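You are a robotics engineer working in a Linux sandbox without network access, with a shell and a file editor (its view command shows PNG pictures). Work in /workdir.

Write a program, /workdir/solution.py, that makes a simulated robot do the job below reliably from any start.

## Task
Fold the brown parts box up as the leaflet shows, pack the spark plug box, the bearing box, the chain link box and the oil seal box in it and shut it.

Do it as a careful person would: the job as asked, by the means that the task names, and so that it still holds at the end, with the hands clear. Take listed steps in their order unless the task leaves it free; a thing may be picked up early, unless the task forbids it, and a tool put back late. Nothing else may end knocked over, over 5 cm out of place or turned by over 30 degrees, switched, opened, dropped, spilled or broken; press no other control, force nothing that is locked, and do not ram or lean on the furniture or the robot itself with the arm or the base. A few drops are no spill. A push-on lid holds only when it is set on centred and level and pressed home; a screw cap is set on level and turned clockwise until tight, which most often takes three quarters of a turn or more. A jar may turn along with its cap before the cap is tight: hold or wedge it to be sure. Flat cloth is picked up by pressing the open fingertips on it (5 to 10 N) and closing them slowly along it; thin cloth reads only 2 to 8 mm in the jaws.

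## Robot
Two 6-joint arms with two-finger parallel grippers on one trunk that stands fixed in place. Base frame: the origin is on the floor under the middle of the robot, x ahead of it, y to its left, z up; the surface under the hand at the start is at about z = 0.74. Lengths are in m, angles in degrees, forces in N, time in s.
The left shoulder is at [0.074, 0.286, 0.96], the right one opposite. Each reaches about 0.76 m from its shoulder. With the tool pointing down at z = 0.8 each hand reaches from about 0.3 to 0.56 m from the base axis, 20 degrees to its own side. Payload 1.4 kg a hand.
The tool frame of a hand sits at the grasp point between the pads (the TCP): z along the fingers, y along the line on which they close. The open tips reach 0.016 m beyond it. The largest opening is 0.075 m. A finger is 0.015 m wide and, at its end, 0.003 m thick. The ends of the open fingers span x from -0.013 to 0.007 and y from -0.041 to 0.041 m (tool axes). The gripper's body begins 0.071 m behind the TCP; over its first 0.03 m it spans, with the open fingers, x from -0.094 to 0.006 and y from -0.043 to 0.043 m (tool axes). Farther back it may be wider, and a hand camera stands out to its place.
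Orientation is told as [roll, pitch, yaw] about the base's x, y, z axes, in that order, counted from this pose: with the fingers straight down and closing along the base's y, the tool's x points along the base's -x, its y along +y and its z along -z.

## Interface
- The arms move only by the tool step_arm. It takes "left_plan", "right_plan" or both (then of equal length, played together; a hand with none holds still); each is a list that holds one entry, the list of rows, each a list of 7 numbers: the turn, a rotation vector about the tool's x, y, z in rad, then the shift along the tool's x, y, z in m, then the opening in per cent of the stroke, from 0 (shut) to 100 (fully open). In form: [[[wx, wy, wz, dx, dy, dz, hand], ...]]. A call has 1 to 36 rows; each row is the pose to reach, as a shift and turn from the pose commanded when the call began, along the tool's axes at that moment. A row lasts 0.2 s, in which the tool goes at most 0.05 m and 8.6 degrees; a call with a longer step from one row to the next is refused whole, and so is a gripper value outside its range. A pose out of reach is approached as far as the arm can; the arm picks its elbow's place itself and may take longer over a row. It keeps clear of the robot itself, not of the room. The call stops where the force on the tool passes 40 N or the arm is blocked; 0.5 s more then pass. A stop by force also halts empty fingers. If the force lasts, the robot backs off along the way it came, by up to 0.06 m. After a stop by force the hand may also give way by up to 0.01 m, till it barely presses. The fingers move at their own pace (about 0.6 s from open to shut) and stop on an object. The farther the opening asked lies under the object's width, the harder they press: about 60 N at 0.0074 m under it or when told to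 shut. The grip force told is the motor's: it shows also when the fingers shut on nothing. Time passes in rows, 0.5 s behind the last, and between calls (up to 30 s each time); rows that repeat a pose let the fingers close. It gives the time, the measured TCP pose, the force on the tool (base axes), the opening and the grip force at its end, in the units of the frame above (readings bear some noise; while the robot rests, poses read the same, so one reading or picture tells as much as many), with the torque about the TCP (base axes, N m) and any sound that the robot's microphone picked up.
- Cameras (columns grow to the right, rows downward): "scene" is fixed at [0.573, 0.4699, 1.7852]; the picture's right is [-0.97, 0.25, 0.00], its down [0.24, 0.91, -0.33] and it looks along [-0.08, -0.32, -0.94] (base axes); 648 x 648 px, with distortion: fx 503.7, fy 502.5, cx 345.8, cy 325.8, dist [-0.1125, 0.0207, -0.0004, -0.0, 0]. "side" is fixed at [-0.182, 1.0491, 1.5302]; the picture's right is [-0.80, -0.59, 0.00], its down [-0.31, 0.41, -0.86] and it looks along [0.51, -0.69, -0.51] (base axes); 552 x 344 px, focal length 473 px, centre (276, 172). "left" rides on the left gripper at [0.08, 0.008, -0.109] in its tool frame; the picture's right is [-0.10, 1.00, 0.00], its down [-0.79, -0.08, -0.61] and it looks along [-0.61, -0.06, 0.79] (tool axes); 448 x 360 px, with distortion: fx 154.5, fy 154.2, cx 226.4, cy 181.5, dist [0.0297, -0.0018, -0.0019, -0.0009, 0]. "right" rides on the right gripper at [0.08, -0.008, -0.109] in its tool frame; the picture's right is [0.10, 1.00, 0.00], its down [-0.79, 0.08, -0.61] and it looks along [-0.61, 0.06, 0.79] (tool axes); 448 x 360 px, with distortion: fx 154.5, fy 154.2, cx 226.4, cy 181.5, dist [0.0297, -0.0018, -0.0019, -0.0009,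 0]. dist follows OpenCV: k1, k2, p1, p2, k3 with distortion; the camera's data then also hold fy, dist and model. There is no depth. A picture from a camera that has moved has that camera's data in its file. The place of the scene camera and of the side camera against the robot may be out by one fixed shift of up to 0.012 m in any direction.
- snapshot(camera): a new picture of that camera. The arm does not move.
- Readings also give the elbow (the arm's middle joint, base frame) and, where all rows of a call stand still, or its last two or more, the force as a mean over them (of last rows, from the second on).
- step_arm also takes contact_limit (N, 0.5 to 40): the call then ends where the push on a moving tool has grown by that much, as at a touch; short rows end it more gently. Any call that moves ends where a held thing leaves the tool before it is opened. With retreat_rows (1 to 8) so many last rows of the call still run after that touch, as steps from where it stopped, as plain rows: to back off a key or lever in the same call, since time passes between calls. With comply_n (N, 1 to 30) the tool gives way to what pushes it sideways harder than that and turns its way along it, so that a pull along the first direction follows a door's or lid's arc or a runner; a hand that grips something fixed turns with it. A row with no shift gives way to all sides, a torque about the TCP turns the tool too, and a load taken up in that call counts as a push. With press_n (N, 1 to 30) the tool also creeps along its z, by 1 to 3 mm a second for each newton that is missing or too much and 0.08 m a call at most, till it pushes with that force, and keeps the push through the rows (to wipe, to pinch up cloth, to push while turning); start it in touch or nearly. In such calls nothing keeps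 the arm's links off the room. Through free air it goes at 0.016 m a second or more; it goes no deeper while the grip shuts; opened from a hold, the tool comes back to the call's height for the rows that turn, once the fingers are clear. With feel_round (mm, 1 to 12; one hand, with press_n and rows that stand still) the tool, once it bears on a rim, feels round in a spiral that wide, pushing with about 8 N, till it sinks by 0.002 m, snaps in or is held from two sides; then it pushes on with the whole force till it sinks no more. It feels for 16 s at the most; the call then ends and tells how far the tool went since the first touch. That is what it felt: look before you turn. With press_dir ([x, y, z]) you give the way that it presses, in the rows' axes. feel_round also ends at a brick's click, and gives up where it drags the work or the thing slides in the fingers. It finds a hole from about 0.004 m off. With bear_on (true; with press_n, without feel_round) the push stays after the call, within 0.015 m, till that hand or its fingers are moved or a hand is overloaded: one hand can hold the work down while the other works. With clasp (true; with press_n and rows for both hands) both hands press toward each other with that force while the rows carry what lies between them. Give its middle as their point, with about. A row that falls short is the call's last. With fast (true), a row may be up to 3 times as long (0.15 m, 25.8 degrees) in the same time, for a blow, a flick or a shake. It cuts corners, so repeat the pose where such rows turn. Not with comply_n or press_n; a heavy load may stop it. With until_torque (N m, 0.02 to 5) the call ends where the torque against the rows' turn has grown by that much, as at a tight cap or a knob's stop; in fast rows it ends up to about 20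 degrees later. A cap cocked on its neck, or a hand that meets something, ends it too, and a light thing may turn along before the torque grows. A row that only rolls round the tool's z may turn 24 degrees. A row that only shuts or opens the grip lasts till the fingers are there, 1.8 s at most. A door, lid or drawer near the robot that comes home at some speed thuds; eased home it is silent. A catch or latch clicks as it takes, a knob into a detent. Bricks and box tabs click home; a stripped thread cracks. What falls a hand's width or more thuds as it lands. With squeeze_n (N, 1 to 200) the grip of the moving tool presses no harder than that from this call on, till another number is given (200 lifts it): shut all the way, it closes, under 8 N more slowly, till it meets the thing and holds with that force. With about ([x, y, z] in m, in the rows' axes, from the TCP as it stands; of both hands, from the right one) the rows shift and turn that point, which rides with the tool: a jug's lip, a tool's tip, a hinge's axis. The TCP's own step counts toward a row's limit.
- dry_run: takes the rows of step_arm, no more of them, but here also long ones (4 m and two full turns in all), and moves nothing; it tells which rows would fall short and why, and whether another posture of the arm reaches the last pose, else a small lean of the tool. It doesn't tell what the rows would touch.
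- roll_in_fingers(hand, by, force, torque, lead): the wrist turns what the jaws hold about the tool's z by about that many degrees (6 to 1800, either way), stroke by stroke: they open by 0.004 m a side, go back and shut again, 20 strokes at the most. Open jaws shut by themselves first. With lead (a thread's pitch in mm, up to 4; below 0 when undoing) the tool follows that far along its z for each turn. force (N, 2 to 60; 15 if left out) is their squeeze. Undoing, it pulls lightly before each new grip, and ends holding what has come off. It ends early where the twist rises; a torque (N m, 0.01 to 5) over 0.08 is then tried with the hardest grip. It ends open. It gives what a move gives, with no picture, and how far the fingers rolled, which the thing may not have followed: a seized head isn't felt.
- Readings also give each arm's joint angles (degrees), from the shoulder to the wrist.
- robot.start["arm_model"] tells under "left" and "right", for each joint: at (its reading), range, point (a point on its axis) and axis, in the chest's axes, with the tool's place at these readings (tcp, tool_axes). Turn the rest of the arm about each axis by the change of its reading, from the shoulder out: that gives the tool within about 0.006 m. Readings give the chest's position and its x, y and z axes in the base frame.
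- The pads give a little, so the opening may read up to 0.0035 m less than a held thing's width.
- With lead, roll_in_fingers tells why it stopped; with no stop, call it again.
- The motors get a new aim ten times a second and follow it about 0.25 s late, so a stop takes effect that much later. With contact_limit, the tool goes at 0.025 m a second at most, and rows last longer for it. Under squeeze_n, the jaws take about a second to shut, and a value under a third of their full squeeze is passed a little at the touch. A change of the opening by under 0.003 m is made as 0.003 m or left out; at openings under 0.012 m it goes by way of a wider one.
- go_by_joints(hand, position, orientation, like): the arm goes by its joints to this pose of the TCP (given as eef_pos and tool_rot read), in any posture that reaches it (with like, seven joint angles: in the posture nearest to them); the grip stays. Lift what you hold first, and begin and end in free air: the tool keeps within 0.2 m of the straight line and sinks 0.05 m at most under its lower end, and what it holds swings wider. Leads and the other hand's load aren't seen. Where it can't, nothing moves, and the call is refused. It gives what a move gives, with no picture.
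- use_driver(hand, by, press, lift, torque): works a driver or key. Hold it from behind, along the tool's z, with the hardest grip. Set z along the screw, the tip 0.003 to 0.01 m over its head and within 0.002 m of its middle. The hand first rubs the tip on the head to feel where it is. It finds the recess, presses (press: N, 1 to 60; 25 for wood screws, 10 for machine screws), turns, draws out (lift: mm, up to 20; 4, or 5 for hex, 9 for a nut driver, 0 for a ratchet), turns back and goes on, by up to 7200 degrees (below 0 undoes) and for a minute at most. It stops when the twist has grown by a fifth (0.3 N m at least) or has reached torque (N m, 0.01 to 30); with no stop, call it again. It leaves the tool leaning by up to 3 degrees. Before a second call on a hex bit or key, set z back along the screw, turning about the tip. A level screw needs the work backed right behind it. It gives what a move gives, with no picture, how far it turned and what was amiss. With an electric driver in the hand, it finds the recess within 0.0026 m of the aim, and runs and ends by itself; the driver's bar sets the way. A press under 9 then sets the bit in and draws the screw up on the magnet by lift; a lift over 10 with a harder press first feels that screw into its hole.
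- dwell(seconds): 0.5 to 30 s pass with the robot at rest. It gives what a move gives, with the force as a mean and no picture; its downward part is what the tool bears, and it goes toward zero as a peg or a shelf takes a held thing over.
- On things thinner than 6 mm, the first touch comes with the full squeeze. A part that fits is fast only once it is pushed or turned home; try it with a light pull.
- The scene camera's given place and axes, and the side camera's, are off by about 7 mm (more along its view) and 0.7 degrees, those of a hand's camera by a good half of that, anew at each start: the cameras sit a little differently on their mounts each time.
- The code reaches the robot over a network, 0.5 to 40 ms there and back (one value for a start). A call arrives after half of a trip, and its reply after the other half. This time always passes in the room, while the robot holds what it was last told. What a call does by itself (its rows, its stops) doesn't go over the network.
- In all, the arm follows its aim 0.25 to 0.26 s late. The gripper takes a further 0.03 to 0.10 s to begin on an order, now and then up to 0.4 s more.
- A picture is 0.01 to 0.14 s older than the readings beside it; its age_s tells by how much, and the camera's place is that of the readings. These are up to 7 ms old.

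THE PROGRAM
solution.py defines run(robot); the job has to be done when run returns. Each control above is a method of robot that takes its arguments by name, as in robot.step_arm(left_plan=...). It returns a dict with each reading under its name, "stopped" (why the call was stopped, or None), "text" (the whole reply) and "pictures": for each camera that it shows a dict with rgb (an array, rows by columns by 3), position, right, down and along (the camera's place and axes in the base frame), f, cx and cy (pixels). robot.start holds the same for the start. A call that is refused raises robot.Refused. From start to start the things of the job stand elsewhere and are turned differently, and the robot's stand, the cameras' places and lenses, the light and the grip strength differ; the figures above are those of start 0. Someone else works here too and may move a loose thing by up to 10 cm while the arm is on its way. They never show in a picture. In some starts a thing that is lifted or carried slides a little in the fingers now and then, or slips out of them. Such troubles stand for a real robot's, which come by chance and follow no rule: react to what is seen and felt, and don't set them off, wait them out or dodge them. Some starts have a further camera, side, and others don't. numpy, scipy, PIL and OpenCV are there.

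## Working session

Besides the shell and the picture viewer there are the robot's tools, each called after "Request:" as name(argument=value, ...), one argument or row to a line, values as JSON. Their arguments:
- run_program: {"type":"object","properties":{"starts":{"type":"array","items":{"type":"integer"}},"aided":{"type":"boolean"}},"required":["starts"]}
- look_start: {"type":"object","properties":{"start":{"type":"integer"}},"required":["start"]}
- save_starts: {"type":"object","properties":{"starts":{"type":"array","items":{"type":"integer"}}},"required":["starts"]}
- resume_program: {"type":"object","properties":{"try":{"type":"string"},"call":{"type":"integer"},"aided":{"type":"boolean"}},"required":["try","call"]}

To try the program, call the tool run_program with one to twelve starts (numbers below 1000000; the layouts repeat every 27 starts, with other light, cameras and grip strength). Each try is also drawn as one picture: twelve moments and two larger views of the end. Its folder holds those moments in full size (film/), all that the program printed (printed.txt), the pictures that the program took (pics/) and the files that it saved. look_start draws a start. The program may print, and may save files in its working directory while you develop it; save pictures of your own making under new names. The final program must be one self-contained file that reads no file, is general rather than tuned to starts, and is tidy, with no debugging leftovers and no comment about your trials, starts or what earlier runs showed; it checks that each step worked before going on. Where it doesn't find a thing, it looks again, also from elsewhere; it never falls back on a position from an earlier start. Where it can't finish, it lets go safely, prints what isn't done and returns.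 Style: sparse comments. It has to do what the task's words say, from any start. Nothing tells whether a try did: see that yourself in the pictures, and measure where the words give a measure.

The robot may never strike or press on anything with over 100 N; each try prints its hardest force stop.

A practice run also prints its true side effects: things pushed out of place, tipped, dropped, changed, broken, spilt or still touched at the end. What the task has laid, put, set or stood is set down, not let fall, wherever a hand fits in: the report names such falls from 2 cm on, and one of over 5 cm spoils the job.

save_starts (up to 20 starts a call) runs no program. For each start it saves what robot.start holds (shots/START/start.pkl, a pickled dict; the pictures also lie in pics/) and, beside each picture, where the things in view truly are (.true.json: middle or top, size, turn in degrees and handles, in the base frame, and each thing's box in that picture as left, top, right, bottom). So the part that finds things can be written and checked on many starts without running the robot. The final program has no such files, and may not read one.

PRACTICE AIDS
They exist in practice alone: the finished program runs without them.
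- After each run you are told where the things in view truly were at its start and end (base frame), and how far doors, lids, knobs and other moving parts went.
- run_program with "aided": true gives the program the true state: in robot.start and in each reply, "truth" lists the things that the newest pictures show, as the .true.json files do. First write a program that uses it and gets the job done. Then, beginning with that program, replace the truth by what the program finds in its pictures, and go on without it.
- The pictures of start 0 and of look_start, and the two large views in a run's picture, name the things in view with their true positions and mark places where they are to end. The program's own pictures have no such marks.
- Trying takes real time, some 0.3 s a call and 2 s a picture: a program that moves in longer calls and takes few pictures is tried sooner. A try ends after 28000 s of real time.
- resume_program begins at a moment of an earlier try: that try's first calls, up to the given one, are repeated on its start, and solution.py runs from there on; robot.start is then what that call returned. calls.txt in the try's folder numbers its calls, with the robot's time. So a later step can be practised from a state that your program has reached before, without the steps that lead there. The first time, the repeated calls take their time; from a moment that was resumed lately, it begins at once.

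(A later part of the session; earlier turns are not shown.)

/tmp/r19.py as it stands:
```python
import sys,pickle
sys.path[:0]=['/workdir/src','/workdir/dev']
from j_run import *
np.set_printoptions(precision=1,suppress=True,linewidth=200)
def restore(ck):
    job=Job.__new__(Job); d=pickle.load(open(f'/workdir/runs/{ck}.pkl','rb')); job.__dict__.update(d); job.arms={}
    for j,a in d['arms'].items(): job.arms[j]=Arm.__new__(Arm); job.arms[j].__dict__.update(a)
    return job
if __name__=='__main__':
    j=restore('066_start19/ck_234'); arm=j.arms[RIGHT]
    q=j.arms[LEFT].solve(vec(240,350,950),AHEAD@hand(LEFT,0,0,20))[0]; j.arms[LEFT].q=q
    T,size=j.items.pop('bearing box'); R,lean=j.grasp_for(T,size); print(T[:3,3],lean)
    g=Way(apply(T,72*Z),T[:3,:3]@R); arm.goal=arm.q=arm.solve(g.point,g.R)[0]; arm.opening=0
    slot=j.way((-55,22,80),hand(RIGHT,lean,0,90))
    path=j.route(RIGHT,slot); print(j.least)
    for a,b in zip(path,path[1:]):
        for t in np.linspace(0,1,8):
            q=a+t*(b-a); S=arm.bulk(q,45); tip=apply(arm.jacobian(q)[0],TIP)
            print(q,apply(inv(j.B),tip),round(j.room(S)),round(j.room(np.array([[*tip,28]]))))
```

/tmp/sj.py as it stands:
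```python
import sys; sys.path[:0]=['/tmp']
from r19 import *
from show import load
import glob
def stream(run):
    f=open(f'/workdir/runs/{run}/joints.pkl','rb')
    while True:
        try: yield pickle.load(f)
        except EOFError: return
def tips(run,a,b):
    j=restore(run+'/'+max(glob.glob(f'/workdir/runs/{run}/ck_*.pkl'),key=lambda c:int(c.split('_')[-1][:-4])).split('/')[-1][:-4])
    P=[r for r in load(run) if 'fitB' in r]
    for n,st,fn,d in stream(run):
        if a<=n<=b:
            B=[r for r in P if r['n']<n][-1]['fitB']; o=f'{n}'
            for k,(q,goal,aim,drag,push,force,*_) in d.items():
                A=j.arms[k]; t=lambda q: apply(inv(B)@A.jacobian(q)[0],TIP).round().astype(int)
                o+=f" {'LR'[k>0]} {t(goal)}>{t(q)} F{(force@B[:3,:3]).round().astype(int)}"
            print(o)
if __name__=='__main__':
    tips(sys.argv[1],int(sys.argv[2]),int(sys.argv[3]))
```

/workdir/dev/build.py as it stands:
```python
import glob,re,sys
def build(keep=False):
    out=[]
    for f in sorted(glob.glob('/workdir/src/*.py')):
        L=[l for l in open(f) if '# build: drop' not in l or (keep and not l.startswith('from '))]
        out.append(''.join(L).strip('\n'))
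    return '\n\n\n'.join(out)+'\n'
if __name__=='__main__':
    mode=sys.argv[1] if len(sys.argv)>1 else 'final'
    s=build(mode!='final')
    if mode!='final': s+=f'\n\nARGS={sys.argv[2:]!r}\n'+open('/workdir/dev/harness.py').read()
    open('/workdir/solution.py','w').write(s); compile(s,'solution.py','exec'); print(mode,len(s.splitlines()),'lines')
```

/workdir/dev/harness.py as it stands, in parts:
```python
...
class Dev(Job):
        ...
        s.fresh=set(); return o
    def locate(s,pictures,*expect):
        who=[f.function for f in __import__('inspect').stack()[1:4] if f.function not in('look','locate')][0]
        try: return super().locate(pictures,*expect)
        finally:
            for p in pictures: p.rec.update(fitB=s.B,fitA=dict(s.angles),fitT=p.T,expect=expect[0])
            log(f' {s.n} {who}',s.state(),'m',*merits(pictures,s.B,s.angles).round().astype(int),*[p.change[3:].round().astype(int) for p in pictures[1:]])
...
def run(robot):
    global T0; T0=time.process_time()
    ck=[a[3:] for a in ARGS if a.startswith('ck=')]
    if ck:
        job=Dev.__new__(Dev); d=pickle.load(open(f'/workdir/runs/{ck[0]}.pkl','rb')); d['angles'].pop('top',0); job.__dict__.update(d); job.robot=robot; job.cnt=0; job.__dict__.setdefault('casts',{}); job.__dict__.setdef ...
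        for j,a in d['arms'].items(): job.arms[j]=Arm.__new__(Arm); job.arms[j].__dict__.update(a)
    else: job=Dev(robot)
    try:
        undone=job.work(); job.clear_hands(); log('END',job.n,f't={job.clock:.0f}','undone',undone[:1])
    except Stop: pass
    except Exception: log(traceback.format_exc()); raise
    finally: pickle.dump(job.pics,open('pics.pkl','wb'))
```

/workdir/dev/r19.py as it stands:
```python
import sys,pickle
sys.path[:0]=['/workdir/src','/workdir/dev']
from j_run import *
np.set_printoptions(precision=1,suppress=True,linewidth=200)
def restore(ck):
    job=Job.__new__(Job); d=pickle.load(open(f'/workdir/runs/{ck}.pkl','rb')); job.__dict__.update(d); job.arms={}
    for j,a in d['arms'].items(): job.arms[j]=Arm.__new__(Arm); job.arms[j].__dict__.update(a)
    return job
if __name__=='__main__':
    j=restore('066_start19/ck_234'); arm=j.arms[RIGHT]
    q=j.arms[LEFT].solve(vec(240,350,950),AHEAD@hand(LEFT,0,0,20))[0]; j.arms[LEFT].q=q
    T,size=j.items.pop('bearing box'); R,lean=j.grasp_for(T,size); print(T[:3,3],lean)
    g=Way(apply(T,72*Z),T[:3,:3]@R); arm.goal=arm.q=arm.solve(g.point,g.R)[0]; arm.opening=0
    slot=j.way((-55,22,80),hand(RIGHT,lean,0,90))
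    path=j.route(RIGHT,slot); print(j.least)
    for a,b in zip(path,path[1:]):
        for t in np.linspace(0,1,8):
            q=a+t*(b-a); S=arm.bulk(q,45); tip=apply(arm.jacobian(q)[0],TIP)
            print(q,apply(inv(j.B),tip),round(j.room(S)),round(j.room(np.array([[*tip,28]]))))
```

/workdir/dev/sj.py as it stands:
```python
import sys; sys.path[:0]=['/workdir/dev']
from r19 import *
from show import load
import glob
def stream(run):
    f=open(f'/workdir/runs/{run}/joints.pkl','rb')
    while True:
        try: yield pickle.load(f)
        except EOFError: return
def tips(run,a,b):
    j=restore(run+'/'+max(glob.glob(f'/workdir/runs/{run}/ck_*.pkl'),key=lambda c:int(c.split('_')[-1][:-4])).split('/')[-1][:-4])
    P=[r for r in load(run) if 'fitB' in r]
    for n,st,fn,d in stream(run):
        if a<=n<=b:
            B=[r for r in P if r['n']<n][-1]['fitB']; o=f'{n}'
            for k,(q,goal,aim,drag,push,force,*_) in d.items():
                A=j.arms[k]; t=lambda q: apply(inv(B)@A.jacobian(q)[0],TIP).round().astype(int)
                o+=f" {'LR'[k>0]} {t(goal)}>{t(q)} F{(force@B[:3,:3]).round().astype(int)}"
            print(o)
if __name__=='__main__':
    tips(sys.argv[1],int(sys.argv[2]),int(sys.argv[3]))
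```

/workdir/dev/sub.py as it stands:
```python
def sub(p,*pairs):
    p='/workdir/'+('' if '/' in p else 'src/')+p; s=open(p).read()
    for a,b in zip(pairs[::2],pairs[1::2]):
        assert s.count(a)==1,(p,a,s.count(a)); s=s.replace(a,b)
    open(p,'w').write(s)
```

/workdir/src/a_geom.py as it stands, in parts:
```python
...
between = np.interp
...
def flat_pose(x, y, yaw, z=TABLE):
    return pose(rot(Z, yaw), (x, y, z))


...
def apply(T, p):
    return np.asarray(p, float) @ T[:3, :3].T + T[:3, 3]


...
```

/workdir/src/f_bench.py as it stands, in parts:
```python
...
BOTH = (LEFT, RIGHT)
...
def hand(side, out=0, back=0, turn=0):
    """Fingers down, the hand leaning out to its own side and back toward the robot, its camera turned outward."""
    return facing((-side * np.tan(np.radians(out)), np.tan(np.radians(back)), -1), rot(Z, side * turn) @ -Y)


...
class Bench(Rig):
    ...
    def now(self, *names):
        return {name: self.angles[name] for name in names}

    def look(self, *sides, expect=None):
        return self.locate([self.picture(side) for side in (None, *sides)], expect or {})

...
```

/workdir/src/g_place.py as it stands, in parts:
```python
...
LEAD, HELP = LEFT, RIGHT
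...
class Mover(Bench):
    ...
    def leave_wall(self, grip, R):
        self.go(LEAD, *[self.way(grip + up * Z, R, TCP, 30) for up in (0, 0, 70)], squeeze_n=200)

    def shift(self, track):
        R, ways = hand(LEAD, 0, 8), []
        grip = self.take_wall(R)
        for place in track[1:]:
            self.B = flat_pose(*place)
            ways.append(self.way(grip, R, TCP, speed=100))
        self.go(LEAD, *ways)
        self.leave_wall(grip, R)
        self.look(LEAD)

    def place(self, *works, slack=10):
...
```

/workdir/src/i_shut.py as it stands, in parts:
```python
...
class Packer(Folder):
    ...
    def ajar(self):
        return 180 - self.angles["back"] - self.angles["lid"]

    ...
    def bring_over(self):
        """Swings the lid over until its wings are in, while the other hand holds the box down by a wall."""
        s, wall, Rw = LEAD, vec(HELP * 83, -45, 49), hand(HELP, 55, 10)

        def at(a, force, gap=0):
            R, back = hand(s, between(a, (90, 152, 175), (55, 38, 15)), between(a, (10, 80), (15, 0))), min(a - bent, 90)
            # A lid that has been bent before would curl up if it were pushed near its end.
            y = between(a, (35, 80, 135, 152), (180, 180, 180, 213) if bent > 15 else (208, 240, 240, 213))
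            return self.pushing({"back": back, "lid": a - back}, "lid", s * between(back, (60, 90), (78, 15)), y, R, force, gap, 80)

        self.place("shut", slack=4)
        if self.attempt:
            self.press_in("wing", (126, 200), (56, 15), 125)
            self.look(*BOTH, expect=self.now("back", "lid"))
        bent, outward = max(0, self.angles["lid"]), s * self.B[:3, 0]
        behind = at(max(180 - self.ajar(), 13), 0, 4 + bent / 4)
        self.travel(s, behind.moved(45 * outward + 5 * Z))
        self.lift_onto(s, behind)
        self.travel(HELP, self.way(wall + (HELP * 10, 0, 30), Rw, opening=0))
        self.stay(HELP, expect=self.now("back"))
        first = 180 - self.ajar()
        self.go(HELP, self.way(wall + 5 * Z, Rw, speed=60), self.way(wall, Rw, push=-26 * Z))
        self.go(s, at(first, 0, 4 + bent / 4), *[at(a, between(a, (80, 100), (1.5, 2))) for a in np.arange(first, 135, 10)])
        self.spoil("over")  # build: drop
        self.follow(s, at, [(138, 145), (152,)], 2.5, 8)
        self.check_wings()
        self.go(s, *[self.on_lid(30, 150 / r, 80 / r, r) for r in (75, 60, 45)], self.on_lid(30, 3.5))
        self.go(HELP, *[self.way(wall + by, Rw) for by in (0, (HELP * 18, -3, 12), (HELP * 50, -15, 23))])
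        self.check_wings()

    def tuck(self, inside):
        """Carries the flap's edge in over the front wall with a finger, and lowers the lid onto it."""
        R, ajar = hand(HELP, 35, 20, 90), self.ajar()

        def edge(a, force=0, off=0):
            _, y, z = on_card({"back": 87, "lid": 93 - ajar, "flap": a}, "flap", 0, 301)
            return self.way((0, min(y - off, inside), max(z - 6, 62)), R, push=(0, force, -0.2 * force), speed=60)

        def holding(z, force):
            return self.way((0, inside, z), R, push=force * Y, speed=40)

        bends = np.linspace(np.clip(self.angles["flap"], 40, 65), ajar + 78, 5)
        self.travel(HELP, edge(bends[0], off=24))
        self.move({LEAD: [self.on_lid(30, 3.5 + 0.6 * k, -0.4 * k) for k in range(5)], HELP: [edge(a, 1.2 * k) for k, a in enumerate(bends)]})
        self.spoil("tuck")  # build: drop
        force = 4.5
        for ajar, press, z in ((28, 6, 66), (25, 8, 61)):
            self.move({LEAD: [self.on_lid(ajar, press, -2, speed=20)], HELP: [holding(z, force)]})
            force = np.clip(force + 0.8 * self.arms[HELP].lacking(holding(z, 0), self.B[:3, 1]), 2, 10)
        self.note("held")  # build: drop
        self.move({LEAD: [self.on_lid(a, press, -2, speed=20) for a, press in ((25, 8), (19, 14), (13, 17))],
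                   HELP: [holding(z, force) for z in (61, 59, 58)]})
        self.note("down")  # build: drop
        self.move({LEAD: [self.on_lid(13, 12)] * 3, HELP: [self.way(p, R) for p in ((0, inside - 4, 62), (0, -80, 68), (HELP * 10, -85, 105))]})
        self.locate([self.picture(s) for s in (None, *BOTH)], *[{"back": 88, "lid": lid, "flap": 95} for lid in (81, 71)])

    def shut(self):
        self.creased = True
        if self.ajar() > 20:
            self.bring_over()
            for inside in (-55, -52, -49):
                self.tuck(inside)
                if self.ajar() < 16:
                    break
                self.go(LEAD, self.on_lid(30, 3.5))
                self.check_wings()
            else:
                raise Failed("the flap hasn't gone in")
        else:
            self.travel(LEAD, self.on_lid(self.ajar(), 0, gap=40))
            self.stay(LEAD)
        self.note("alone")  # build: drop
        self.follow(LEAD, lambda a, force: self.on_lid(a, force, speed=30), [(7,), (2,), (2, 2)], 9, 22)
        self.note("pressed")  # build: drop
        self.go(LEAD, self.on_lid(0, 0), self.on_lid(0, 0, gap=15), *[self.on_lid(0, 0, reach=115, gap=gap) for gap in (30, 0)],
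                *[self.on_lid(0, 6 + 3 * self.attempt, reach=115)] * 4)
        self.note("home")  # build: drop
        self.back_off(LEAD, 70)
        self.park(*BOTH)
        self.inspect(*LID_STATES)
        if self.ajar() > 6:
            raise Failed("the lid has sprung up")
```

```bash
cd /workdir; sed -i 's/def locate(s,pictures,\*expect):/def locate(s,pictures,*expect,**o):/; s/return super().locate(pictures,\*expect)/return super().locate(pictures,*expect,**o)/' dev/harness.py; dev/lg 095 check_w 150 | head -14; python dev/sj.py 095_start104 883 925; python dev/show.py 095_start104 889 915 rs 4
```

```text
== 095_start104
 904 check_wings box(354,-1,-73) err(6,3,-0.6) back=91 lid=60/61 flap=61/61 Lw=99/95 Rw=96/95 m 27 17 9 [ 1 -1  0] [3 1 5]
 909 check_wings box(353,-1,-73) err(6,3,-0.6) back=90/90 lid=59/58 flap=61/61 Lw=99/95 Rw=95/94 m 29 10 12 [3 1 0] [ 0 -1  1]
 918 tuck box(353,-0,-72) err(6,3,-0.4) back=91/90 lid=79/79 flap=104/97 Lw=99/95 Rw=95 m 32 7 28 [ 4 -1  1] [-4 -1 -1]
Traceback (most recent call last):
  File "solution.py", line 2020, in run
    undone=job.work(); job.clear_hands(); log('END',job.n,f't={job.clock:.0f}','undone',undone[:1])
  File "solution.py", line 1892, in work
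    action(*arguments)
    ~~~~~~^^^^^^^^^^^^
  File "solution.py", line 1789, in shut
    self.inspect(*LID_STATES)
    ~~~~~~~~~~~~^^^^^^^^^^^^^
  File "solution.py", line 1841, in inspect
885 L [-123  210   14]>[-124  213   13] F[-1 -5  4]
886 R [ 90 202  77]>[ 89 203  77] F[  3 -12   0]
889 R [ 91 203  22]>[ 90 203  23] F[ 0 -1  3]
890 R [ 91 203  22]>[ 88 207  22] F[ 1 -6  1]
891 R [ 91 186  70]>[ 90 179  63] F[-2  7 -4]
892 L [-78 210   9]>[-78 210   8] F[-2 -5  4]
893 R [ 91 197  46]>[ 90 204  49] F[ 2 -8 -1]
894 R [ 64 183 105]>[ 67 184 105] F[-1 10 -2]
895 R [ 93 -45  79]>[ 94 -45  74] F[0 0 2]
898 R [ 83 -45  49]>[ 85 -47  44] F[ 1  3 21]
899 L [-15  -1 145]>[-15   0 145] F[ 0  0 -1]
900 L [-15  -8 115]>[-14  -8 115] F[-4 -1  1]
901 L [-15  -6  99]>[-13  -4 101] F[-4  0  4]
905 L [-25  38  80]>[-25  40  77] F[-2 -3  4]
906 R [133 -60  72]>[132 -59  71] F[ 0  1 -4]
910 R [   0 -104   92]>[   3 -110   87] F[1 1 2]
911 L [-25  38  80]>[-25  38  77] F[-1  2  4] R [  0 -55  69]>[  2 -57  67] F[ 1 -7  1]
912 L [-25  37  78]>[-24  37  75] F[-1  2  6] R [  0 -55  66]>[  2 -57  64] F[ 0 -2  4]
913 L [-25  36  76]>[-23  36  74] F[-1  2  8] R [  0 -55  61]>[  2 -56  59] F[ 0 -2  3]
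914 L [-25  31  66]>[-21  36  61] F[0 2 8] R [  0 -55  58]>[  3 -58  55] F[ 1 -3  1]
915 L [-25  31  66]>[-21  37  61] F[4 3 4] R [ 10 -85 105]>[  8 -82 106] F[-1 -2 -4]
919 L [-25  30  61]>[-24  36  57] F[ 0 -1  5]
920 L [-25  29  57]>[-25  35  53] F[1 1 6]
921 L [-25  29  57]>[-24  34  54] F[1 2 3]
922 L [-25 -41  55]>[-29 -41  50] F[-1  0  7]
923 L [-68 -41 110]>[-65 -39 112] F[ 3  2 -2]
924 L [-368   -2  210]>[-367    0  211] F[ 1 -1 -3]
925 R [ 299 -214  210]>[ 300 -214  209] F[ 0  0 -2]
6
```

View /tmp/m.png

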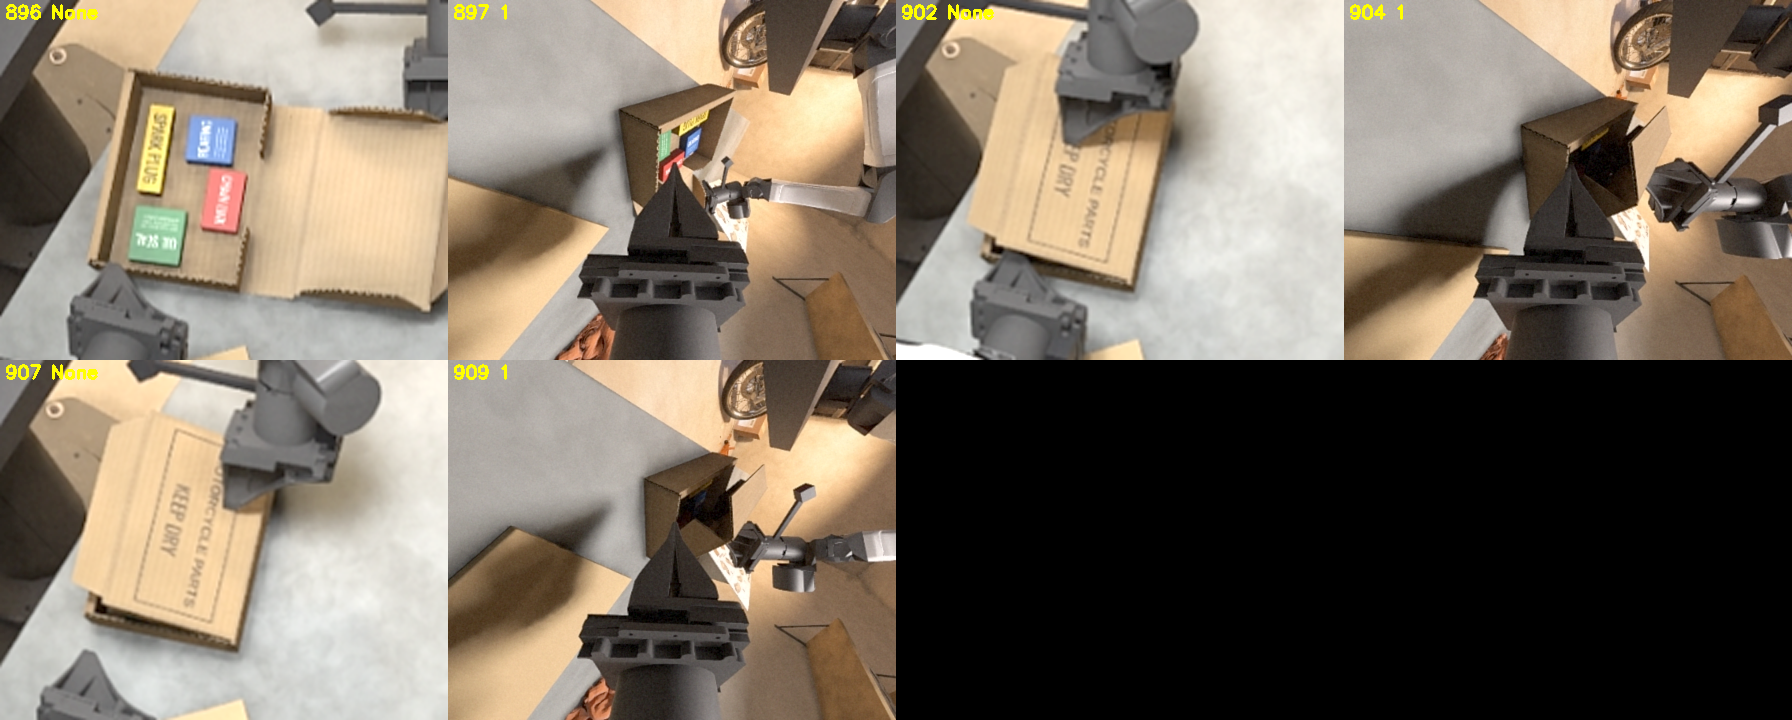

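```bash
cd /workdir; sed -i "s/job.tries=Counter();/job.tries=Counter(); job.creased=job.creased or 'creased' in ARGS;/" dev/harness.py; python dev/build.py dev creased ck=093_start104/ck_848
```

```text
dev 2023 lines
```

Request:
resume_program(
  try="093_start104",
  call=848,
  aided=true,
)

```text
start 104: the program ran to its end; ended at 1815 s after 197 calls; force stops 0; side effects: none; picture: runs/096_start104/film.png
truly, at the start (base frame, m): brown parts box middle [0.458, 0.084, 0.741], turned -102.0 degrees; spark plug box middle [0.504, -0.324, 0.76], turned 45.0 degrees; brown parts box inside top [0.46, 0.084, 0.743], turned -102.0 degrees; bearing box middle [0.564, -0.264, 0.758], turned 45.0 degrees; chain link box middle [0.422, -0.242, 0.758], turned 45.0 degrees; oil seal box middle [0.482, -0.182, 0.757], turned 45.0 degrees; brown parts box inner wall middle [0.307, 0.116, 0.741], turned to -0.0 degrees (shut 90.0, open 0.0); brown parts box right front ear middle [0.338, -0.015, 0.741], turned to -0.0 degrees (shut 90.0, open 0.0); brown parts box wall top middle [0.335, 0.11, 0.741], turned to -0.0 degrees (shut 90.0, open 0.0); brown parts box front wall middle [0.363, 0.104, 0.741], turned to -0.0 degrees (shut 90.0, open 0.0); brown parts box right side middle [0.434, -0.035, 0.741], turned to 0.0 degrees (shut 90.0, open 0.0); brown parts box left front ear middle [0.388, 0.224, 0.741], turned to -0.0 degrees (shut 90.0, open 0.0); brown parts box left side middle [0.483, 0.204, 0.741], turned to 0.0 degrees (shut 90.0, open 0.0); brown parts box right back ear middle [0.528, -0.055, 0.741], turned to 0.0 degrees (shut 90.0, open 0.0); brown parts box back wall middle [0.554, 0.064, 0.741], turned to -0.0 degrees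 (shut 90.0, open 0.0); brown parts box left back ear middle [0.578, 0.184, 0.741], turned to 0.0 degrees (shut 90.0, open 0.0)
truly, at the end (base frame, m): brown parts box middle [0.3, -0.013, 0.741], turned -46.0 degrees; spark plug box middle [0.254, -0.013, 0.754], turned -136.0 degrees; brown parts box inside top [0.302, -0.012, 0.743], turned -46.0 degrees; bearing box middle [0.281, 0.037, 0.752], turned 136.0 degrees; chain link box middle [0.337, 0.006, 0.752], turned -139.0 degrees; oil seal box middle [0.324, -0.063, 0.751], turned -136.0 degrees; brown parts box left lid wing middle [0.294, 0.107, 0.844], turned to 92.6 degrees (shut 90.0, open 0.0); brown parts box wall top middle [0.251, -0.06, 0.792], turned to 92.4 degrees (shut 90.0, open 0.0); brown parts box lid flap middle [0.353, 0.038, 0.924], turned to 38.3 degrees (shut 90.0, open 0.0); brown parts box left back ear middle [0.303, 0.083, 0.767], turned to 89.6 degrees (shut 90.0, open 0.0); brown parts box front wall middle [0.248, -0.063, 0.767], turned to 89.5 degrees (shut 90.0, open 0.0); brown parts box inner wall middle [0.254, -0.058, 0.767], turned to 86.7 degrees (shut 90.0, open 0.0); brown parts box lid middle [0.371, 0.055, 0.844], turned to 52.4 degrees (shut 90.0, open 0.0); order board middle [0.495, -0.251, 0.744], turned 45.0 degrees; brown parts box right side middle [0.367, -0.082, 0.767], turned to 91.4 degrees (shut 90.0, open 0.0); brown parts box left side middle [0.234, 0.057, 0.767], turned to 90.1 degrees (shut 90.0, open 0.0)
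truly, parts that move: brown parts box inner wall turns from 90 (shut) to 0 (open) degrees: -0 at the start, -0 to 86.7 on the way, 86.7 at the end; brown parts box right front ear turns from 90 (shut) to 0 (open) degrees: -0 at the start, -0 to -0 on the way, -0 at the end; brown parts box wall top turns from 90 (shut) to 0 (open) degrees: -0 at the start, -0 to 92.5 on the way, 92.4 at the end; brown parts box front wall turns from 90 (shut) to 0 (open) degrees: -0 at the start, -0 to 89.5 on the way, 89.5 at the end; brown parts box right side turns from 90 (shut) to 0 (open) degrees: 0 at the start, 0 to 91.5 on the way, 91.4 at the end; brown parts box left front ear turns from 90 (shut) to 0 (open) degrees: -0 at the start, -0 to 89.6 on the way, 89.6 at the end; brown parts box left side turns from 90 (shut) to 0 (open) degrees: 0 at the start, 0 to 90.3 on the way, 90.1 at the end; brown parts box right back ear turns from 90 (shut) to 0 (open) degrees: 0 at the start, 0 to 96.6 on the way, 90.5 at the end
shut the lid: the lid has sprung up
shut the lid: the box isn't seen
shut the lid: the box isn't seen
shut the lid: the box isn't seen
shut the lid: the arm stopped: out of reach
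```

```bash
cd /workdir; dev/lg 096 check_w 150 | head -24; python dev/build.py dev
```

```text
== 096_start104
 878 check_wings box(356,-1,-75) err(6,3,-0.7) back=91/90 lid=60/61 flap=46/46 Lw=98/95 Rw=96/96 m 30 17 10 [ 1 -2  0] [3 1 5]
 883 check_wings box(355,-1,-74) err(6,3,-0.5) back=91/90 lid=56/57 flap=46/46 Lw=98/95 Rw=96/94 m 32 8 18 [2 1 1] [ 1 -1  2]
 892 tuck box(370,-5,-71) err(6,4,-0.4) back=91/90 lid=82/84 flap=1/48 Lw=98/95 Rw=96/94 m 28 9 1 [ 2 -1  1] [-1  0 -1]
 900 inspect box(374,-14,-71) err(8,3,-0.9) back=50 lid=51 flap=23 Lw=98/95 Rw=96/94 m 84
 906 inspect box(374,-14,-71) err(8,3,-0.9) back=50/49 lid=50/51 flap=25/26 Lw=98/95 Rw=95/94 m 87 49 62 [ 0 -1  2] [1 0 4]
!! shut the lid: the lid has sprung up
 912 inspect box(374,-15,-71) err(8,3,-0.8) back=49 lid=50 flap=26/26 Lw=98/95 Rw=95/94 m 87
 918 inspect box(374,-14,-71) err(8,3,-0.9) back=50/49 lid=50/51 flap=25/26 Lw=98/95 Rw=95/94 m 87 47 65 [ 0 -1  2] [2 0 4]
918 t=1383 cpu=98 SHUT THE LID
   place [348.   0. -71.] 1.2s
 921 stay box(374,-14,-71) err(8,3,-0.9) back=49/49 lid=51/51 flap=25/26 Lw=98/95 Rw=94 m 65 41 [ 3 -5  1]
 927 shift box(366,-7,-70) err(7,11,-0.6) back=49/38 lid=50/51 flap=25/26 Lw=98/82 Rw=94 m 13 18 [2 1 2]
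 932 stay box(366,-7,-70) err(7,11,-0.7) back=49/38 lid=50/51 flap=26/26 Lw=98/82 Rw=94/94 m 23 0 -2 [2 2 2] [2 0 3]
 936 bring_over box(366,-7,-70) err(7,12,-1.1) back=35/36 lid=47/43 flap=26/26 Lw=98/95 Rw=94/95 m 28 0 -5 [1 2 1] [ 0 -1  1]
 940 stay box(365,-6,-70) err(7,10,-1.4) back=35 lid=46/43 flap=25/26 Lw=98/95 Rw=94/95 m 30 46 [8 0 3]
 947 check_wings box(365,-6,-70) err(42,51,-27.4) back=35/66 lid=46/58 flap=25/26 Lw=98/95 Rw=94/94 m -113 -57 -20 [3 1 1] [1 1 3]
!! shut the lid: the box isn't seen
 957 inspect box(304,-21,-44) err(8,-1,-0.6) back=51 lid=52/53 flap=24/26 Lw=98/94 Rw=94 m 64
 963 inspect box(304,-21,-44) err(7,-1,-0.7) back=50/50 lid=53/53 flap=24/26 Lw=98/94 Rw=94/94 m 68 17 8 [0 0 0] [-1  0  1]
963 t=1503 cpu=176 SHUT THE LID
   place [348.   0. -71.] 1.1s
 966 stay box(304,-20,-44) err(7,-0,-1.0) back=48/47 lid=52/52 flap=24/30 Lw=98/94 Rw=94 m 59 22 [ 2 -6 -1]
 972 shift box(361,4,-70) err(8,12,-0.3) back=47/35 lid=52/51 flap=24/30 Lw=98/87 Rw=94 m 7 35 [4 2 3]
dev 2023 lines
```

```bash
cd /workdir; dev/lg 096 '^963' 150 | head -34; python dev/sj.py 096_start104 884 890;  python dev/show.py 096_start104 890 940 lrs 5
```

```text
== 096_start104
963 t=1503 cpu=176 SHUT THE LID
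   place [348.   0. -71.] 1.1s
 966 stay box(304,-20,-44) err(7,-0,-1.0) back=48/47 lid=52/52 flap=24/30 Lw=98/94 Rw=94 m 59 22 [ 2 -6 -1]
 972 shift box(361,4,-70) err(8,12,-0.3) back=47/35 lid=52/51 flap=24/30 Lw=98/87 Rw=94 m 7 35 [4 2 3]
 977 stay box(361,4,-70) err(8,12,-0.3) back=47/35 lid=52/51 flap=24/30 Lw=98/87 Rw=94/94 m 16 -7 -9 [3 2 1] [0 0 3]
!! shut the lid: the box isn't seen
 985 inspect box(353,1,-70) err(8,3,-0.5) back=50 lid=30 flap=37/30 Lw=98/87 Rw=94/94 m 73
 991 inspect box(353,1,-70) err(8,3,-0.3) back=34/35 lid=51/51 flap=33/30 Lw=98/87 Rw=94/94 m 79 64 57 [ 1 -2  0] [0 2 1]
991 t=1590 cpu=226 SHUT THE LID
 996 stay box(352,1,-70) err(8,3,-0.2) back=33/35 lid=52/51 flap=34/30 Lw=98/87 Rw=94/94 m 77 35 49 [2 3 3] [5 1 4]
 1000 bring_over box(353,1,-70) err(6,3,-0.3) back=32/34 lid=40/39 flap=34/30 Lw=98/93 Rw=94/94 m 87 41 39 [-1  1 -2] [2 0 0]
 1004 stay box(353,1,-70) err(6,3,-0.4) back=32 lid=40/39 flap=33/30 Lw=97/93 Rw=94/94 m 85 50 [3 0 2]
 1011 check_wings box(353,1,-70) err(48,49,-31.4) back=32/65 lid=40/59 flap=33/30 Lw=97/93 Rw=94/94 m -120 -55 -25 [4 1 1] [1 1 3]
!! shut the lid: the box isn't seen
 1021 inspect box(289,-12,-40) err(7,-0,-0.9) back=48 lid=53/53 flap=26/30 Lw=97/93 Rw=94 m 68
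 1027 inspect box(289,-12,-40) err(7,-0,-0.9) back=48/48 lid=52/53 flap=29/30 Lw=97/93 Rw=94/94 m 66 -5 38 [1 0 1] [0 1 0]
1027 t=1704 cpu=297 SHUT THE LID
   place [348.   0. -71.] 1.2s
   # 1028 ["left hand out of reach, approached as far as the arm can: row 19 (row 19: the arm would meet the robot's body; short by 0.018 m and 0.0 de
!! shut the lid: the arm stopped: out of reach
 1036 inspect box(306,-18,-47) err(8,0,-0.8) back=47 lid=49/52 flap=37/38 Lw=97/93 Rw=94 m 71
 1042 inspect box(305,-18,-47) err(8,0,-0.9) back=46/46 lid=51/52 flap=37/38 Lw=97/93 Rw=94/94 m 70 17 5 [-1 -2  0] [-2  0  0]
END 1045 t=1814 undone ['shut the lid']
884 R [   0 -106  109]>[   1 -111  107] F[ 1 -1  3]
885 L [-25  38  80]>[-28  32  74] F[-2 -1  1] R [  0 -55  74]>[  3 -54  72] F[ 2 -7  3]
886 L [-25  37  78]>[-28  32  73] F[-4 -2  5] R [  0 -55  66]>[  2 -57  65] F[ 1 -3  5]
887 L [-25  36  76]>[-28  31  73] F[-7  3  9] R [  0 -55  61]>[  1 -59  60] F[ 2 -3  8]
888 L [-25  31  66]>[-22  31  69] F[-11   4  24] R [  0 -55  58]>[  3 -59  55] F[ 2 -4  6]
889 L [-25  31  66]>[-26  30  60] F[ 0 -2  5] R [ 10 -85 105]>[  5 -82 106] F[-2  0 -4]
21
```

View /tmp/m.png

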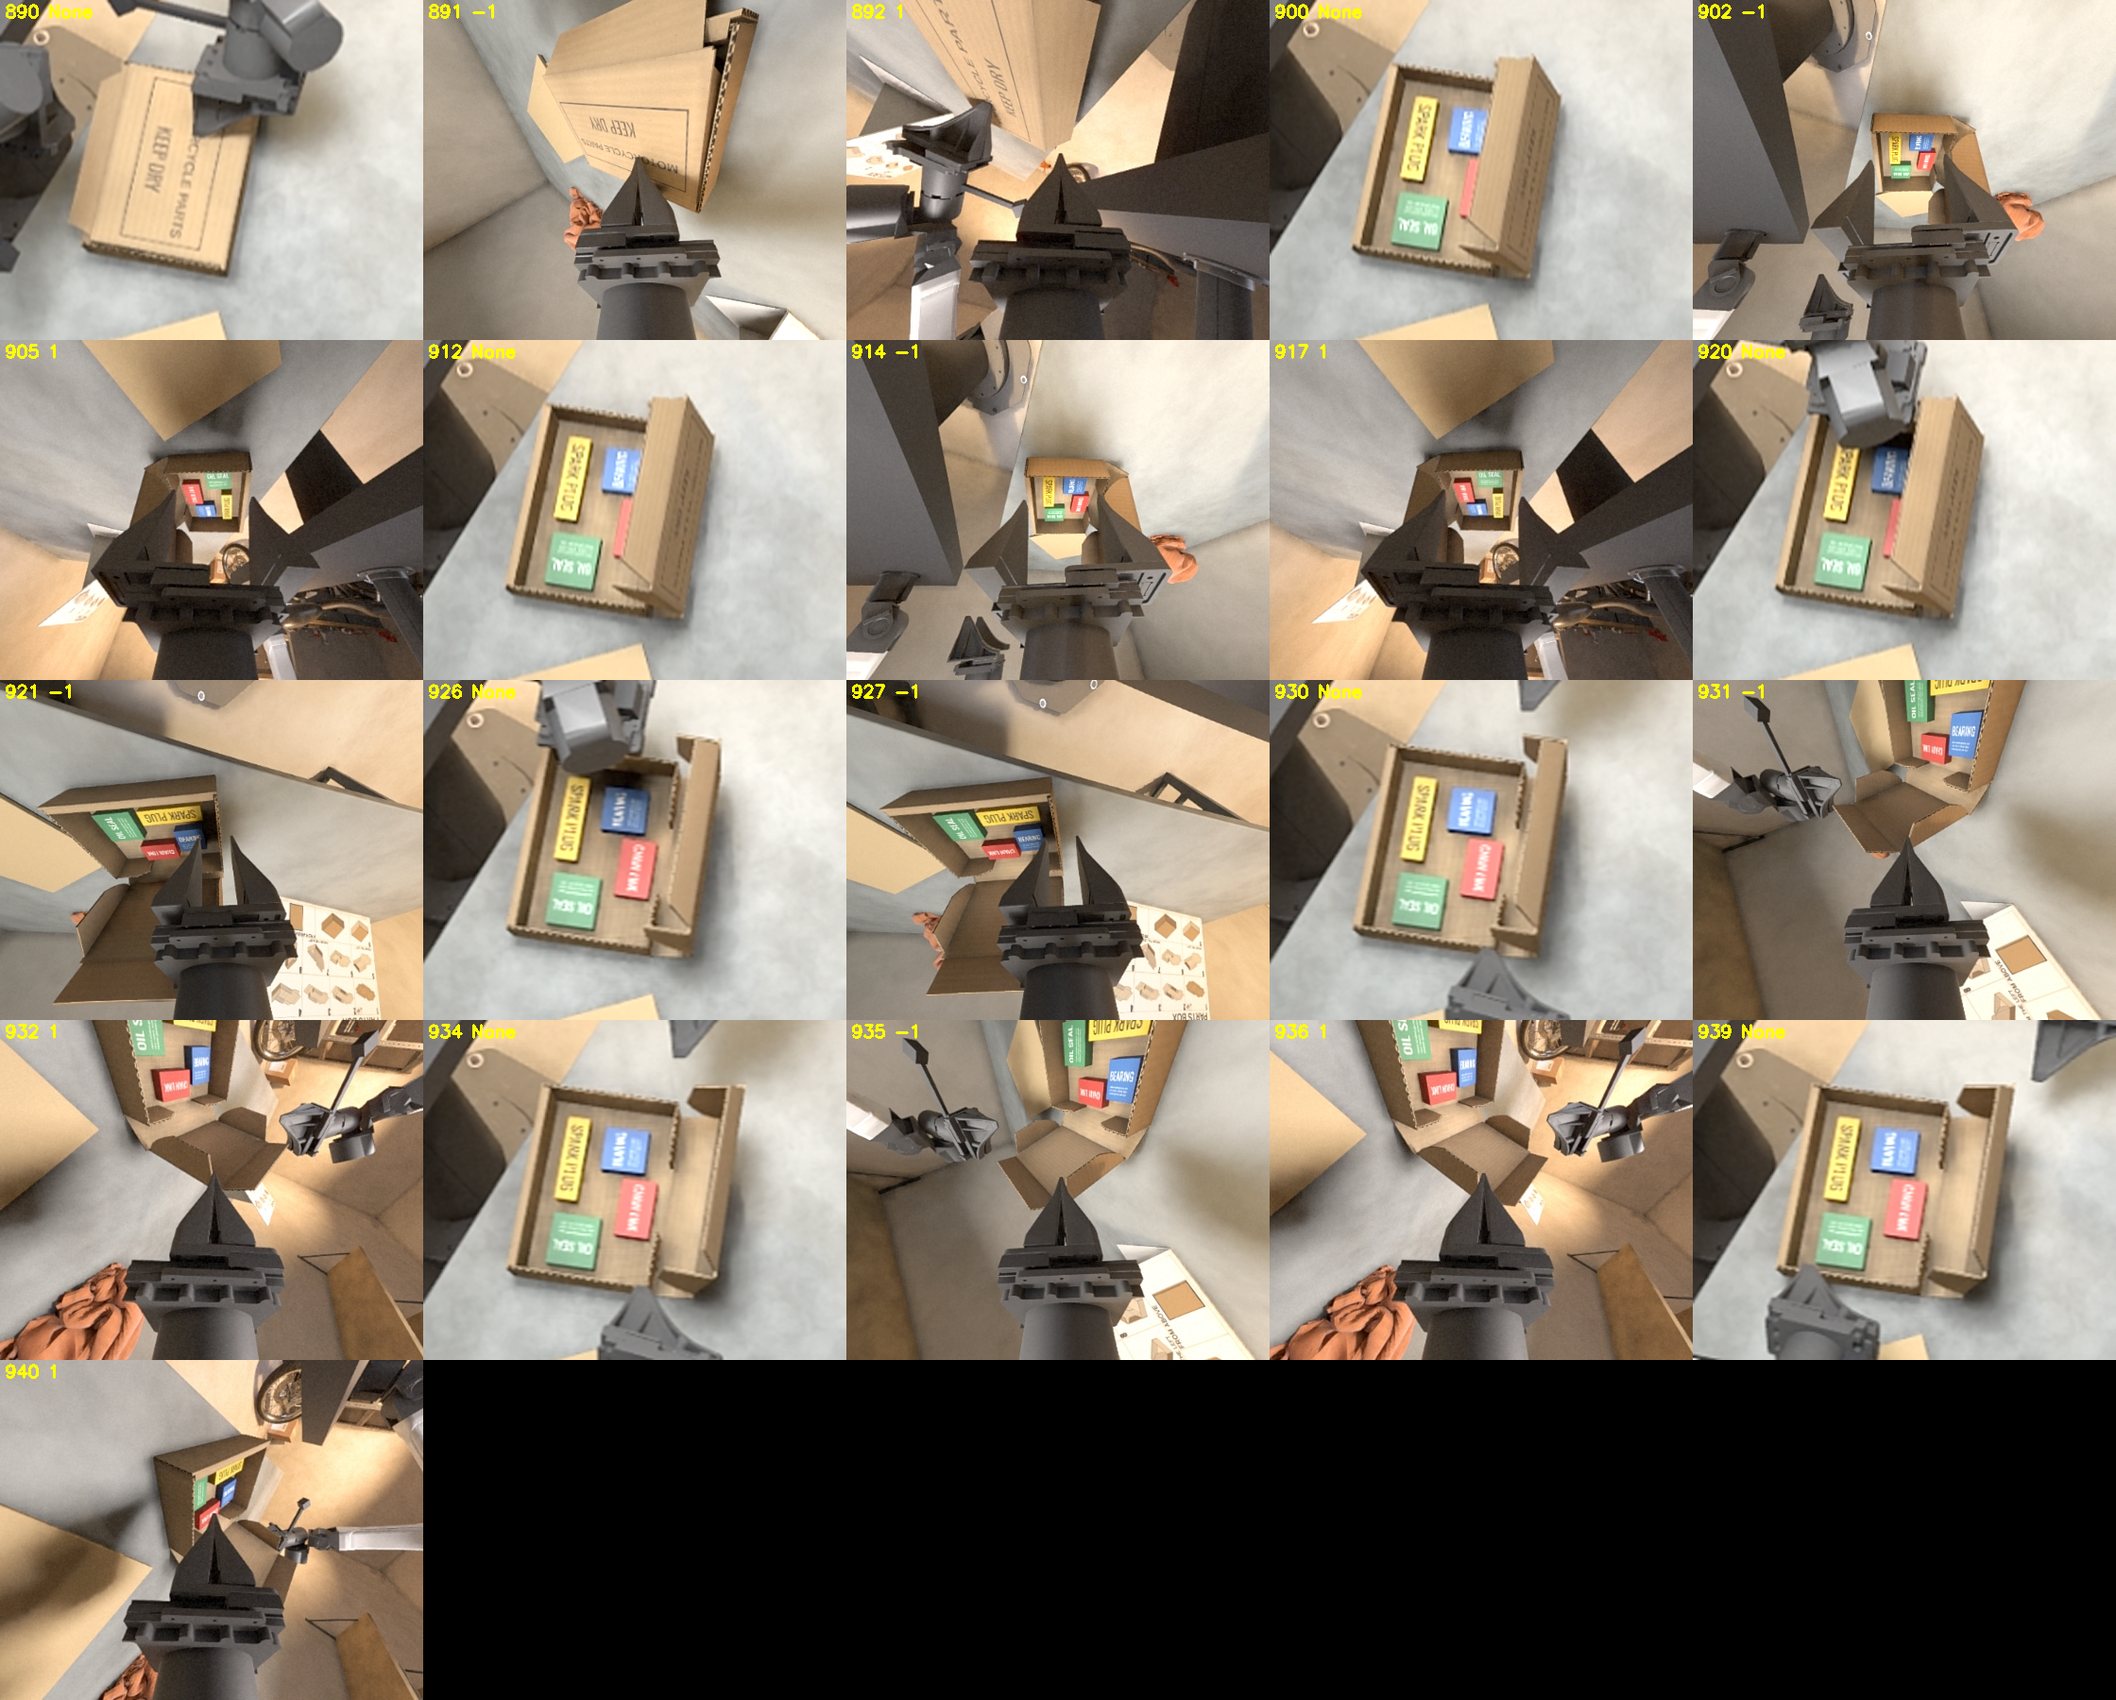

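```bash
cd /workdir; PYTHONPATH=dev python - <<'E'
from sub import sub
sub('i_shut.py','''s * between(back, (60, 90), (78, 15))''','''s * between(a, (60, 90), (78, 15 - bent / 2))''',
'''                if self.ajar() < 16:''','''                if self.ajar() < 16 and self.angles["flap"] > 72:''',
'''*[{"back": 88, "lid": lid, "flap": 95} for lid in (81, 71)])''','''
                    *[{"back": 88, "lid": lid, "flap": flap} for lid, flap in ((81, 95), (71, 95), (82, 50))])''',
'''(None, *BOTH)], \n''','''(None, *BOTH)],\n''',
'''slack=4)''','''slack=4 + 15 * self.attempt)''')
sub('g_place.py','''        R, ways = hand(LEAD, 0, 8), []
''','''        nearest = min(apply(flat_pose(*place), (LEAD * 96.5, 0, 0))[0] for place in track)
        R, ways = hand(LEAD, 0, between(nearest, (215, 290), (-25, 8))), []
''','''        self.leave_wall(grip, R)
        self.look(LEAD)
''','''        self.leave_wall(grip, R)
        self.look(LEAD, expect=self.now("back") if self.angles["lid"] > 15 else None)
''')
E
python dev/build.py dev creased ck=093_start104/ck_848
```

```text
dev 2025 lines
```

Request:
resume_program(
  try="093_start104",
  call=848,
  aided=true,
)

```text
start 104: the program ran to its end; ended at 1421 s after 87 calls; force stops 0; side effects: none; picture: runs/097_start104/film.png
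truly, at the start (base frame, m): brown parts box middle [0.458, 0.084, 0.741], turned -102.0 degrees; spark plug box middle [0.504, -0.324, 0.76], turned 45.0 degrees; brown parts box inside top [0.46, 0.084, 0.743], turned -102.0 degrees; bearing box middle [0.564, -0.264, 0.758], turned 45.0 degrees; chain link box middle [0.422, -0.242, 0.758], turned 45.0 degrees; oil seal box middle [0.482, -0.182, 0.757], turned 45.0 degrees; brown parts box inner wall middle [0.307, 0.116, 0.741], turned to -0.0 degrees (shut 90.0, open 0.0); brown parts box right front ear middle [0.338, -0.015, 0.741], turned to -0.0 degrees (shut 90.0, open 0.0); brown parts box wall top middle [0.335, 0.11, 0.741], turned to -0.0 degrees (shut 90.0, open 0.0); brown parts box front wall middle [0.363, 0.104, 0.741], turned to -0.0 degrees (shut 90.0, open 0.0); brown parts box right side middle [0.434, -0.035, 0.741], turned to 0.0 degrees (shut 90.0, open 0.0); brown parts box left front ear middle [0.388, 0.224, 0.741], turned to -0.0 degrees (shut 90.0, open 0.0); brown parts box left side middle [0.483, 0.204, 0.741], turned to 0.0 degrees (shut 90.0, open 0.0); brown parts box right back ear middle [0.528, -0.055, 0.741], turned to 0.0 degrees (shut 90.0, open 0.0); brown parts box back wall middle [0.554, 0.064, 0.741], turned to -0.0 degrees (shut 90.0, open 0.0); brown parts box left back ear middle [0.578, 0.184, 0.741], turned to 0.0 degrees (shut 90.0, open 0.0)
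truly, at the end (base frame, m): brown parts box middle [0.344, 0.01, 0.741], turned -71.0 degrees; brown parts box inside top [0.345, 0.01, 0.743], turned -71.0 degrees; bearing box middle [0.346, 0.06, 0.752], turned 111.0 degrees; brown parts box left side middle [0.312, 0.101, 0.767], turned to 89.7 degrees (shut 90.0, open 0.0); brown parts box left lid wing middle [0.319, 0.097, 0.77], turned to 94.4 degrees (shut 90.0, open 0.0); order board middle [0.495, -0.251, 0.744], turned 45.0 degrees; brown parts box right side middle [0.375, -0.081, 0.767], turned to 91.5 degrees (shut 90.0, open 0.0); brown parts box left back ear middle [0.386, 0.096, 0.767], turned to 89.5 degrees (shut 90.0, open 0.0); brown parts box right lid wing middle [0.378, -0.074, 0.77], turned to 94.2 degrees (shut 90.0, open 0.0); brown parts box wall top middle [0.279, -0.012, 0.792], turned to 92.4 degrees (shut 90.0, open 0.0); brown parts box front wall middle [0.276, -0.013, 0.767], turned to 89.5 degrees (shut 90.0, open 0.0); brown parts box inner wall middle [0.282, -0.011, 0.767], turned to 86.8 degrees (shut 90.0, open 0.0); brown parts box lid flap middle [0.287, -0.01, 0.765], turned to 84.6 degrees (shut 90.0, open 0.0); brown parts box lid middle [0.35, 0.012, 0.789], turned to 95.1 degrees (shut 90.0, open 0.0); brown parts box right back ear middle [0.43, -0.032, 0.766], turned to 89.5 degrees (shut 90.0, open 0.0); brown parts box back wall middle [0.412, 0.033, 0.767], turned to 87.7 degrees (shut 90.0, open 0.0)
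truly, parts that move: brown parts box inner wall turns from 90 (shut) to 0 (open) degrees: -0 at the start, -0 to 86.8 on the way, 86.8 at the end; brown parts box right front ear turns from 90 (shut) to 0 (open) degrees: -0 at the start, -0 to -0 on the way, -0 at the end; brown parts box wall top turns from 90 (shut) to 0 (open) degrees: -0 at the start, -0 to 92.5 on the way, 92.4 at the end; brown parts box front wall turns from 90 (shut) to 0 (open) degrees: -0 at the start, -0 to 89.5 on the way, 89.5 at the end; brown parts box right side turns from 90 (shut) to 0 (open) degrees: 0 at the start, 0 to 91.5 on the way, 91.5 at the end; brown parts box left front ear turns from 90 (shut) to 0 (open) degrees: -0 at the start, -0 to 89.6 on the way, 89.6 at the end; brown parts box left side turns from 90 (shut) to 0 (open) degrees: 0 at the start, 0 to 90.1 on the way, 89.7 at the end; brown parts box right back ear turns from 90 (shut) to 0 (open) degrees: 0 at the start, 0 to 90 on the way, 89.5 at the end
```

```bash
cd /workdir; dev/lg 097 check_w 150 | head -24; python dev/sj.py 097_start104 884 912; python dev/build.py dev
```

```text
== 097_start104
 878 check_wings box(359,-1,-75) err(7,3,-0.8) back=91 lid=61/62 flap=47/46 Lw=99/95 Rw=96/98 m 30 17 8 [ 2 -1  1] [3 2 4]
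 883 check_wings box(358,-1,-75) err(7,3,-0.7) back=90/90 lid=59/58 flap=46/46 Lw=99/95 Rw=96/94 m 29 9 17 [3 0 0] [ 0 -1  2]
 892 tuck box(358,-2,-74) err(6,3,-0.2) back=90/90 lid=65/64 flap=7/25 Lw=99/95 Rw=96 m 28 5 1 [ 3 -1  3] [-3 -1 -1]
 896 check_wings box(359,-2,-74) err(7,4,-0.4) back=90/90 lid=59/58 flap=7/42 Lw=99/95 Rw=96 m 29 7 -4 [1 0 1] [-2 -1  0]
 905 tuck box(358,-3,-74) err(6,3,-0.7) back=90/90 lid=66/65 flap=15/33 Lw=99/95 Rw=96 m 27 6 2 [3 0 3] [-1 -1 -1]
 909 check_wings box(355,1,-73) err(7,5,-0.4) back=89/87 lid=62/65 flap=15/48 Lw=99/95 Rw=95 m 22 8 9 [1 0 1] [-1  2 -1]
 918 tuck box(355,2,-73) err(6,5,-0.7) back=90/86 lid=75/80 flap=95/93 Lw=99/94 Rw=95/94 m 25 -2 -8 [ 4 -1  2] [ 1  0 -3]
 926 inspect box(349,5,-72) err(7,3,-0.8) back=89 lid=96/95 flap=51/85 Lw=99/94 Rw=95/94 m 66
 932 inspect box(349,4,-72) err(7,3,-0.8) back=88/88 lid=95/95 flap=53/85 Lw=99/94 Rw=95/94 m 64 -25 0 [ 3  1 -2] [-1 -2  0]
END 935 t=1421 undone []
884 R [   0 -108  105]>[   2 -112  102] F[ 0 -1  2]
885 L [-25  38  80]>[-25  39  77] F[1 6 1] R [  0 -55  71]>[  3 -59  67] F[ 1 -8  1]
886 L [-25  37  78]>[-24  38  76] F[-2  2  5] R [  0 -55  66]>[  3 -58  63] F[ 2 -2  3]
887 L [-25  36  76]>[-22  37  75] F[-1  3  8] R [  0 -55  61]>[  3 -58  59] F[ 0 -3  3]
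888 L [-25  31  66]>[-17  41  68] F[-5  5 18] R [  0 -55  58]>[  4 -59  55] F[ 0 -1  1]
889 L [-25  31  66]>[-17  42  68] F[0 2 9] R [ 10 -85 105]>[  5 -91 102] F[-2 -1 -4]
893 L [-25  38  80]>[-25  41  77] F[ 2  1 -2]
897 R [   0 -109  108]>[  -1 -111  107] F[-2  3 -1]
898 L [-25  38  80]>[-25  41  77] F[1 4 4] R [  0 -52  70]>[  2 -55  68] F[ 1 -9  1]
899 L [-25  37  78]>[-23  39  76] F[0 4 4] R [  0 -52  66]>[  2 -55  64] F[ 0 -4  3]
900 L [-25  36  76]>[-22  38  75] F[-2  2  5] R [  0 -52  61]>[  2 -55  60] F[ 0 -2  2]
901 L [-25  31  66]>[-18  42  67] F[-4  4 18] R [  0 -52  58]>[  2 -55  55] F[ 0 -3  1]
902 L [-25  31  66]>[-17  43  67] F[1 2 9] R [ 10 -85 105]>[  7 -91 103] F[-2 -1 -5]
906 L [-25  38  80]>[-27  39  75] F[ 0  1 -4]
910 R [   0 -111  102]>[   1 -115  100] F[-2  3 -1]
911 L [-25  38  80]>[-25  38  77] F[-1 -1  2] R [  0 -53  65]>[  3 -56  62] F[ 2 -8  1]
912 L [-25  37  78]>[-24  38  77] F[-3 -2  5] R [  0 -49  66]>[  3 -52  63] F[ 2 -9  1]
dev 2025 lines
```

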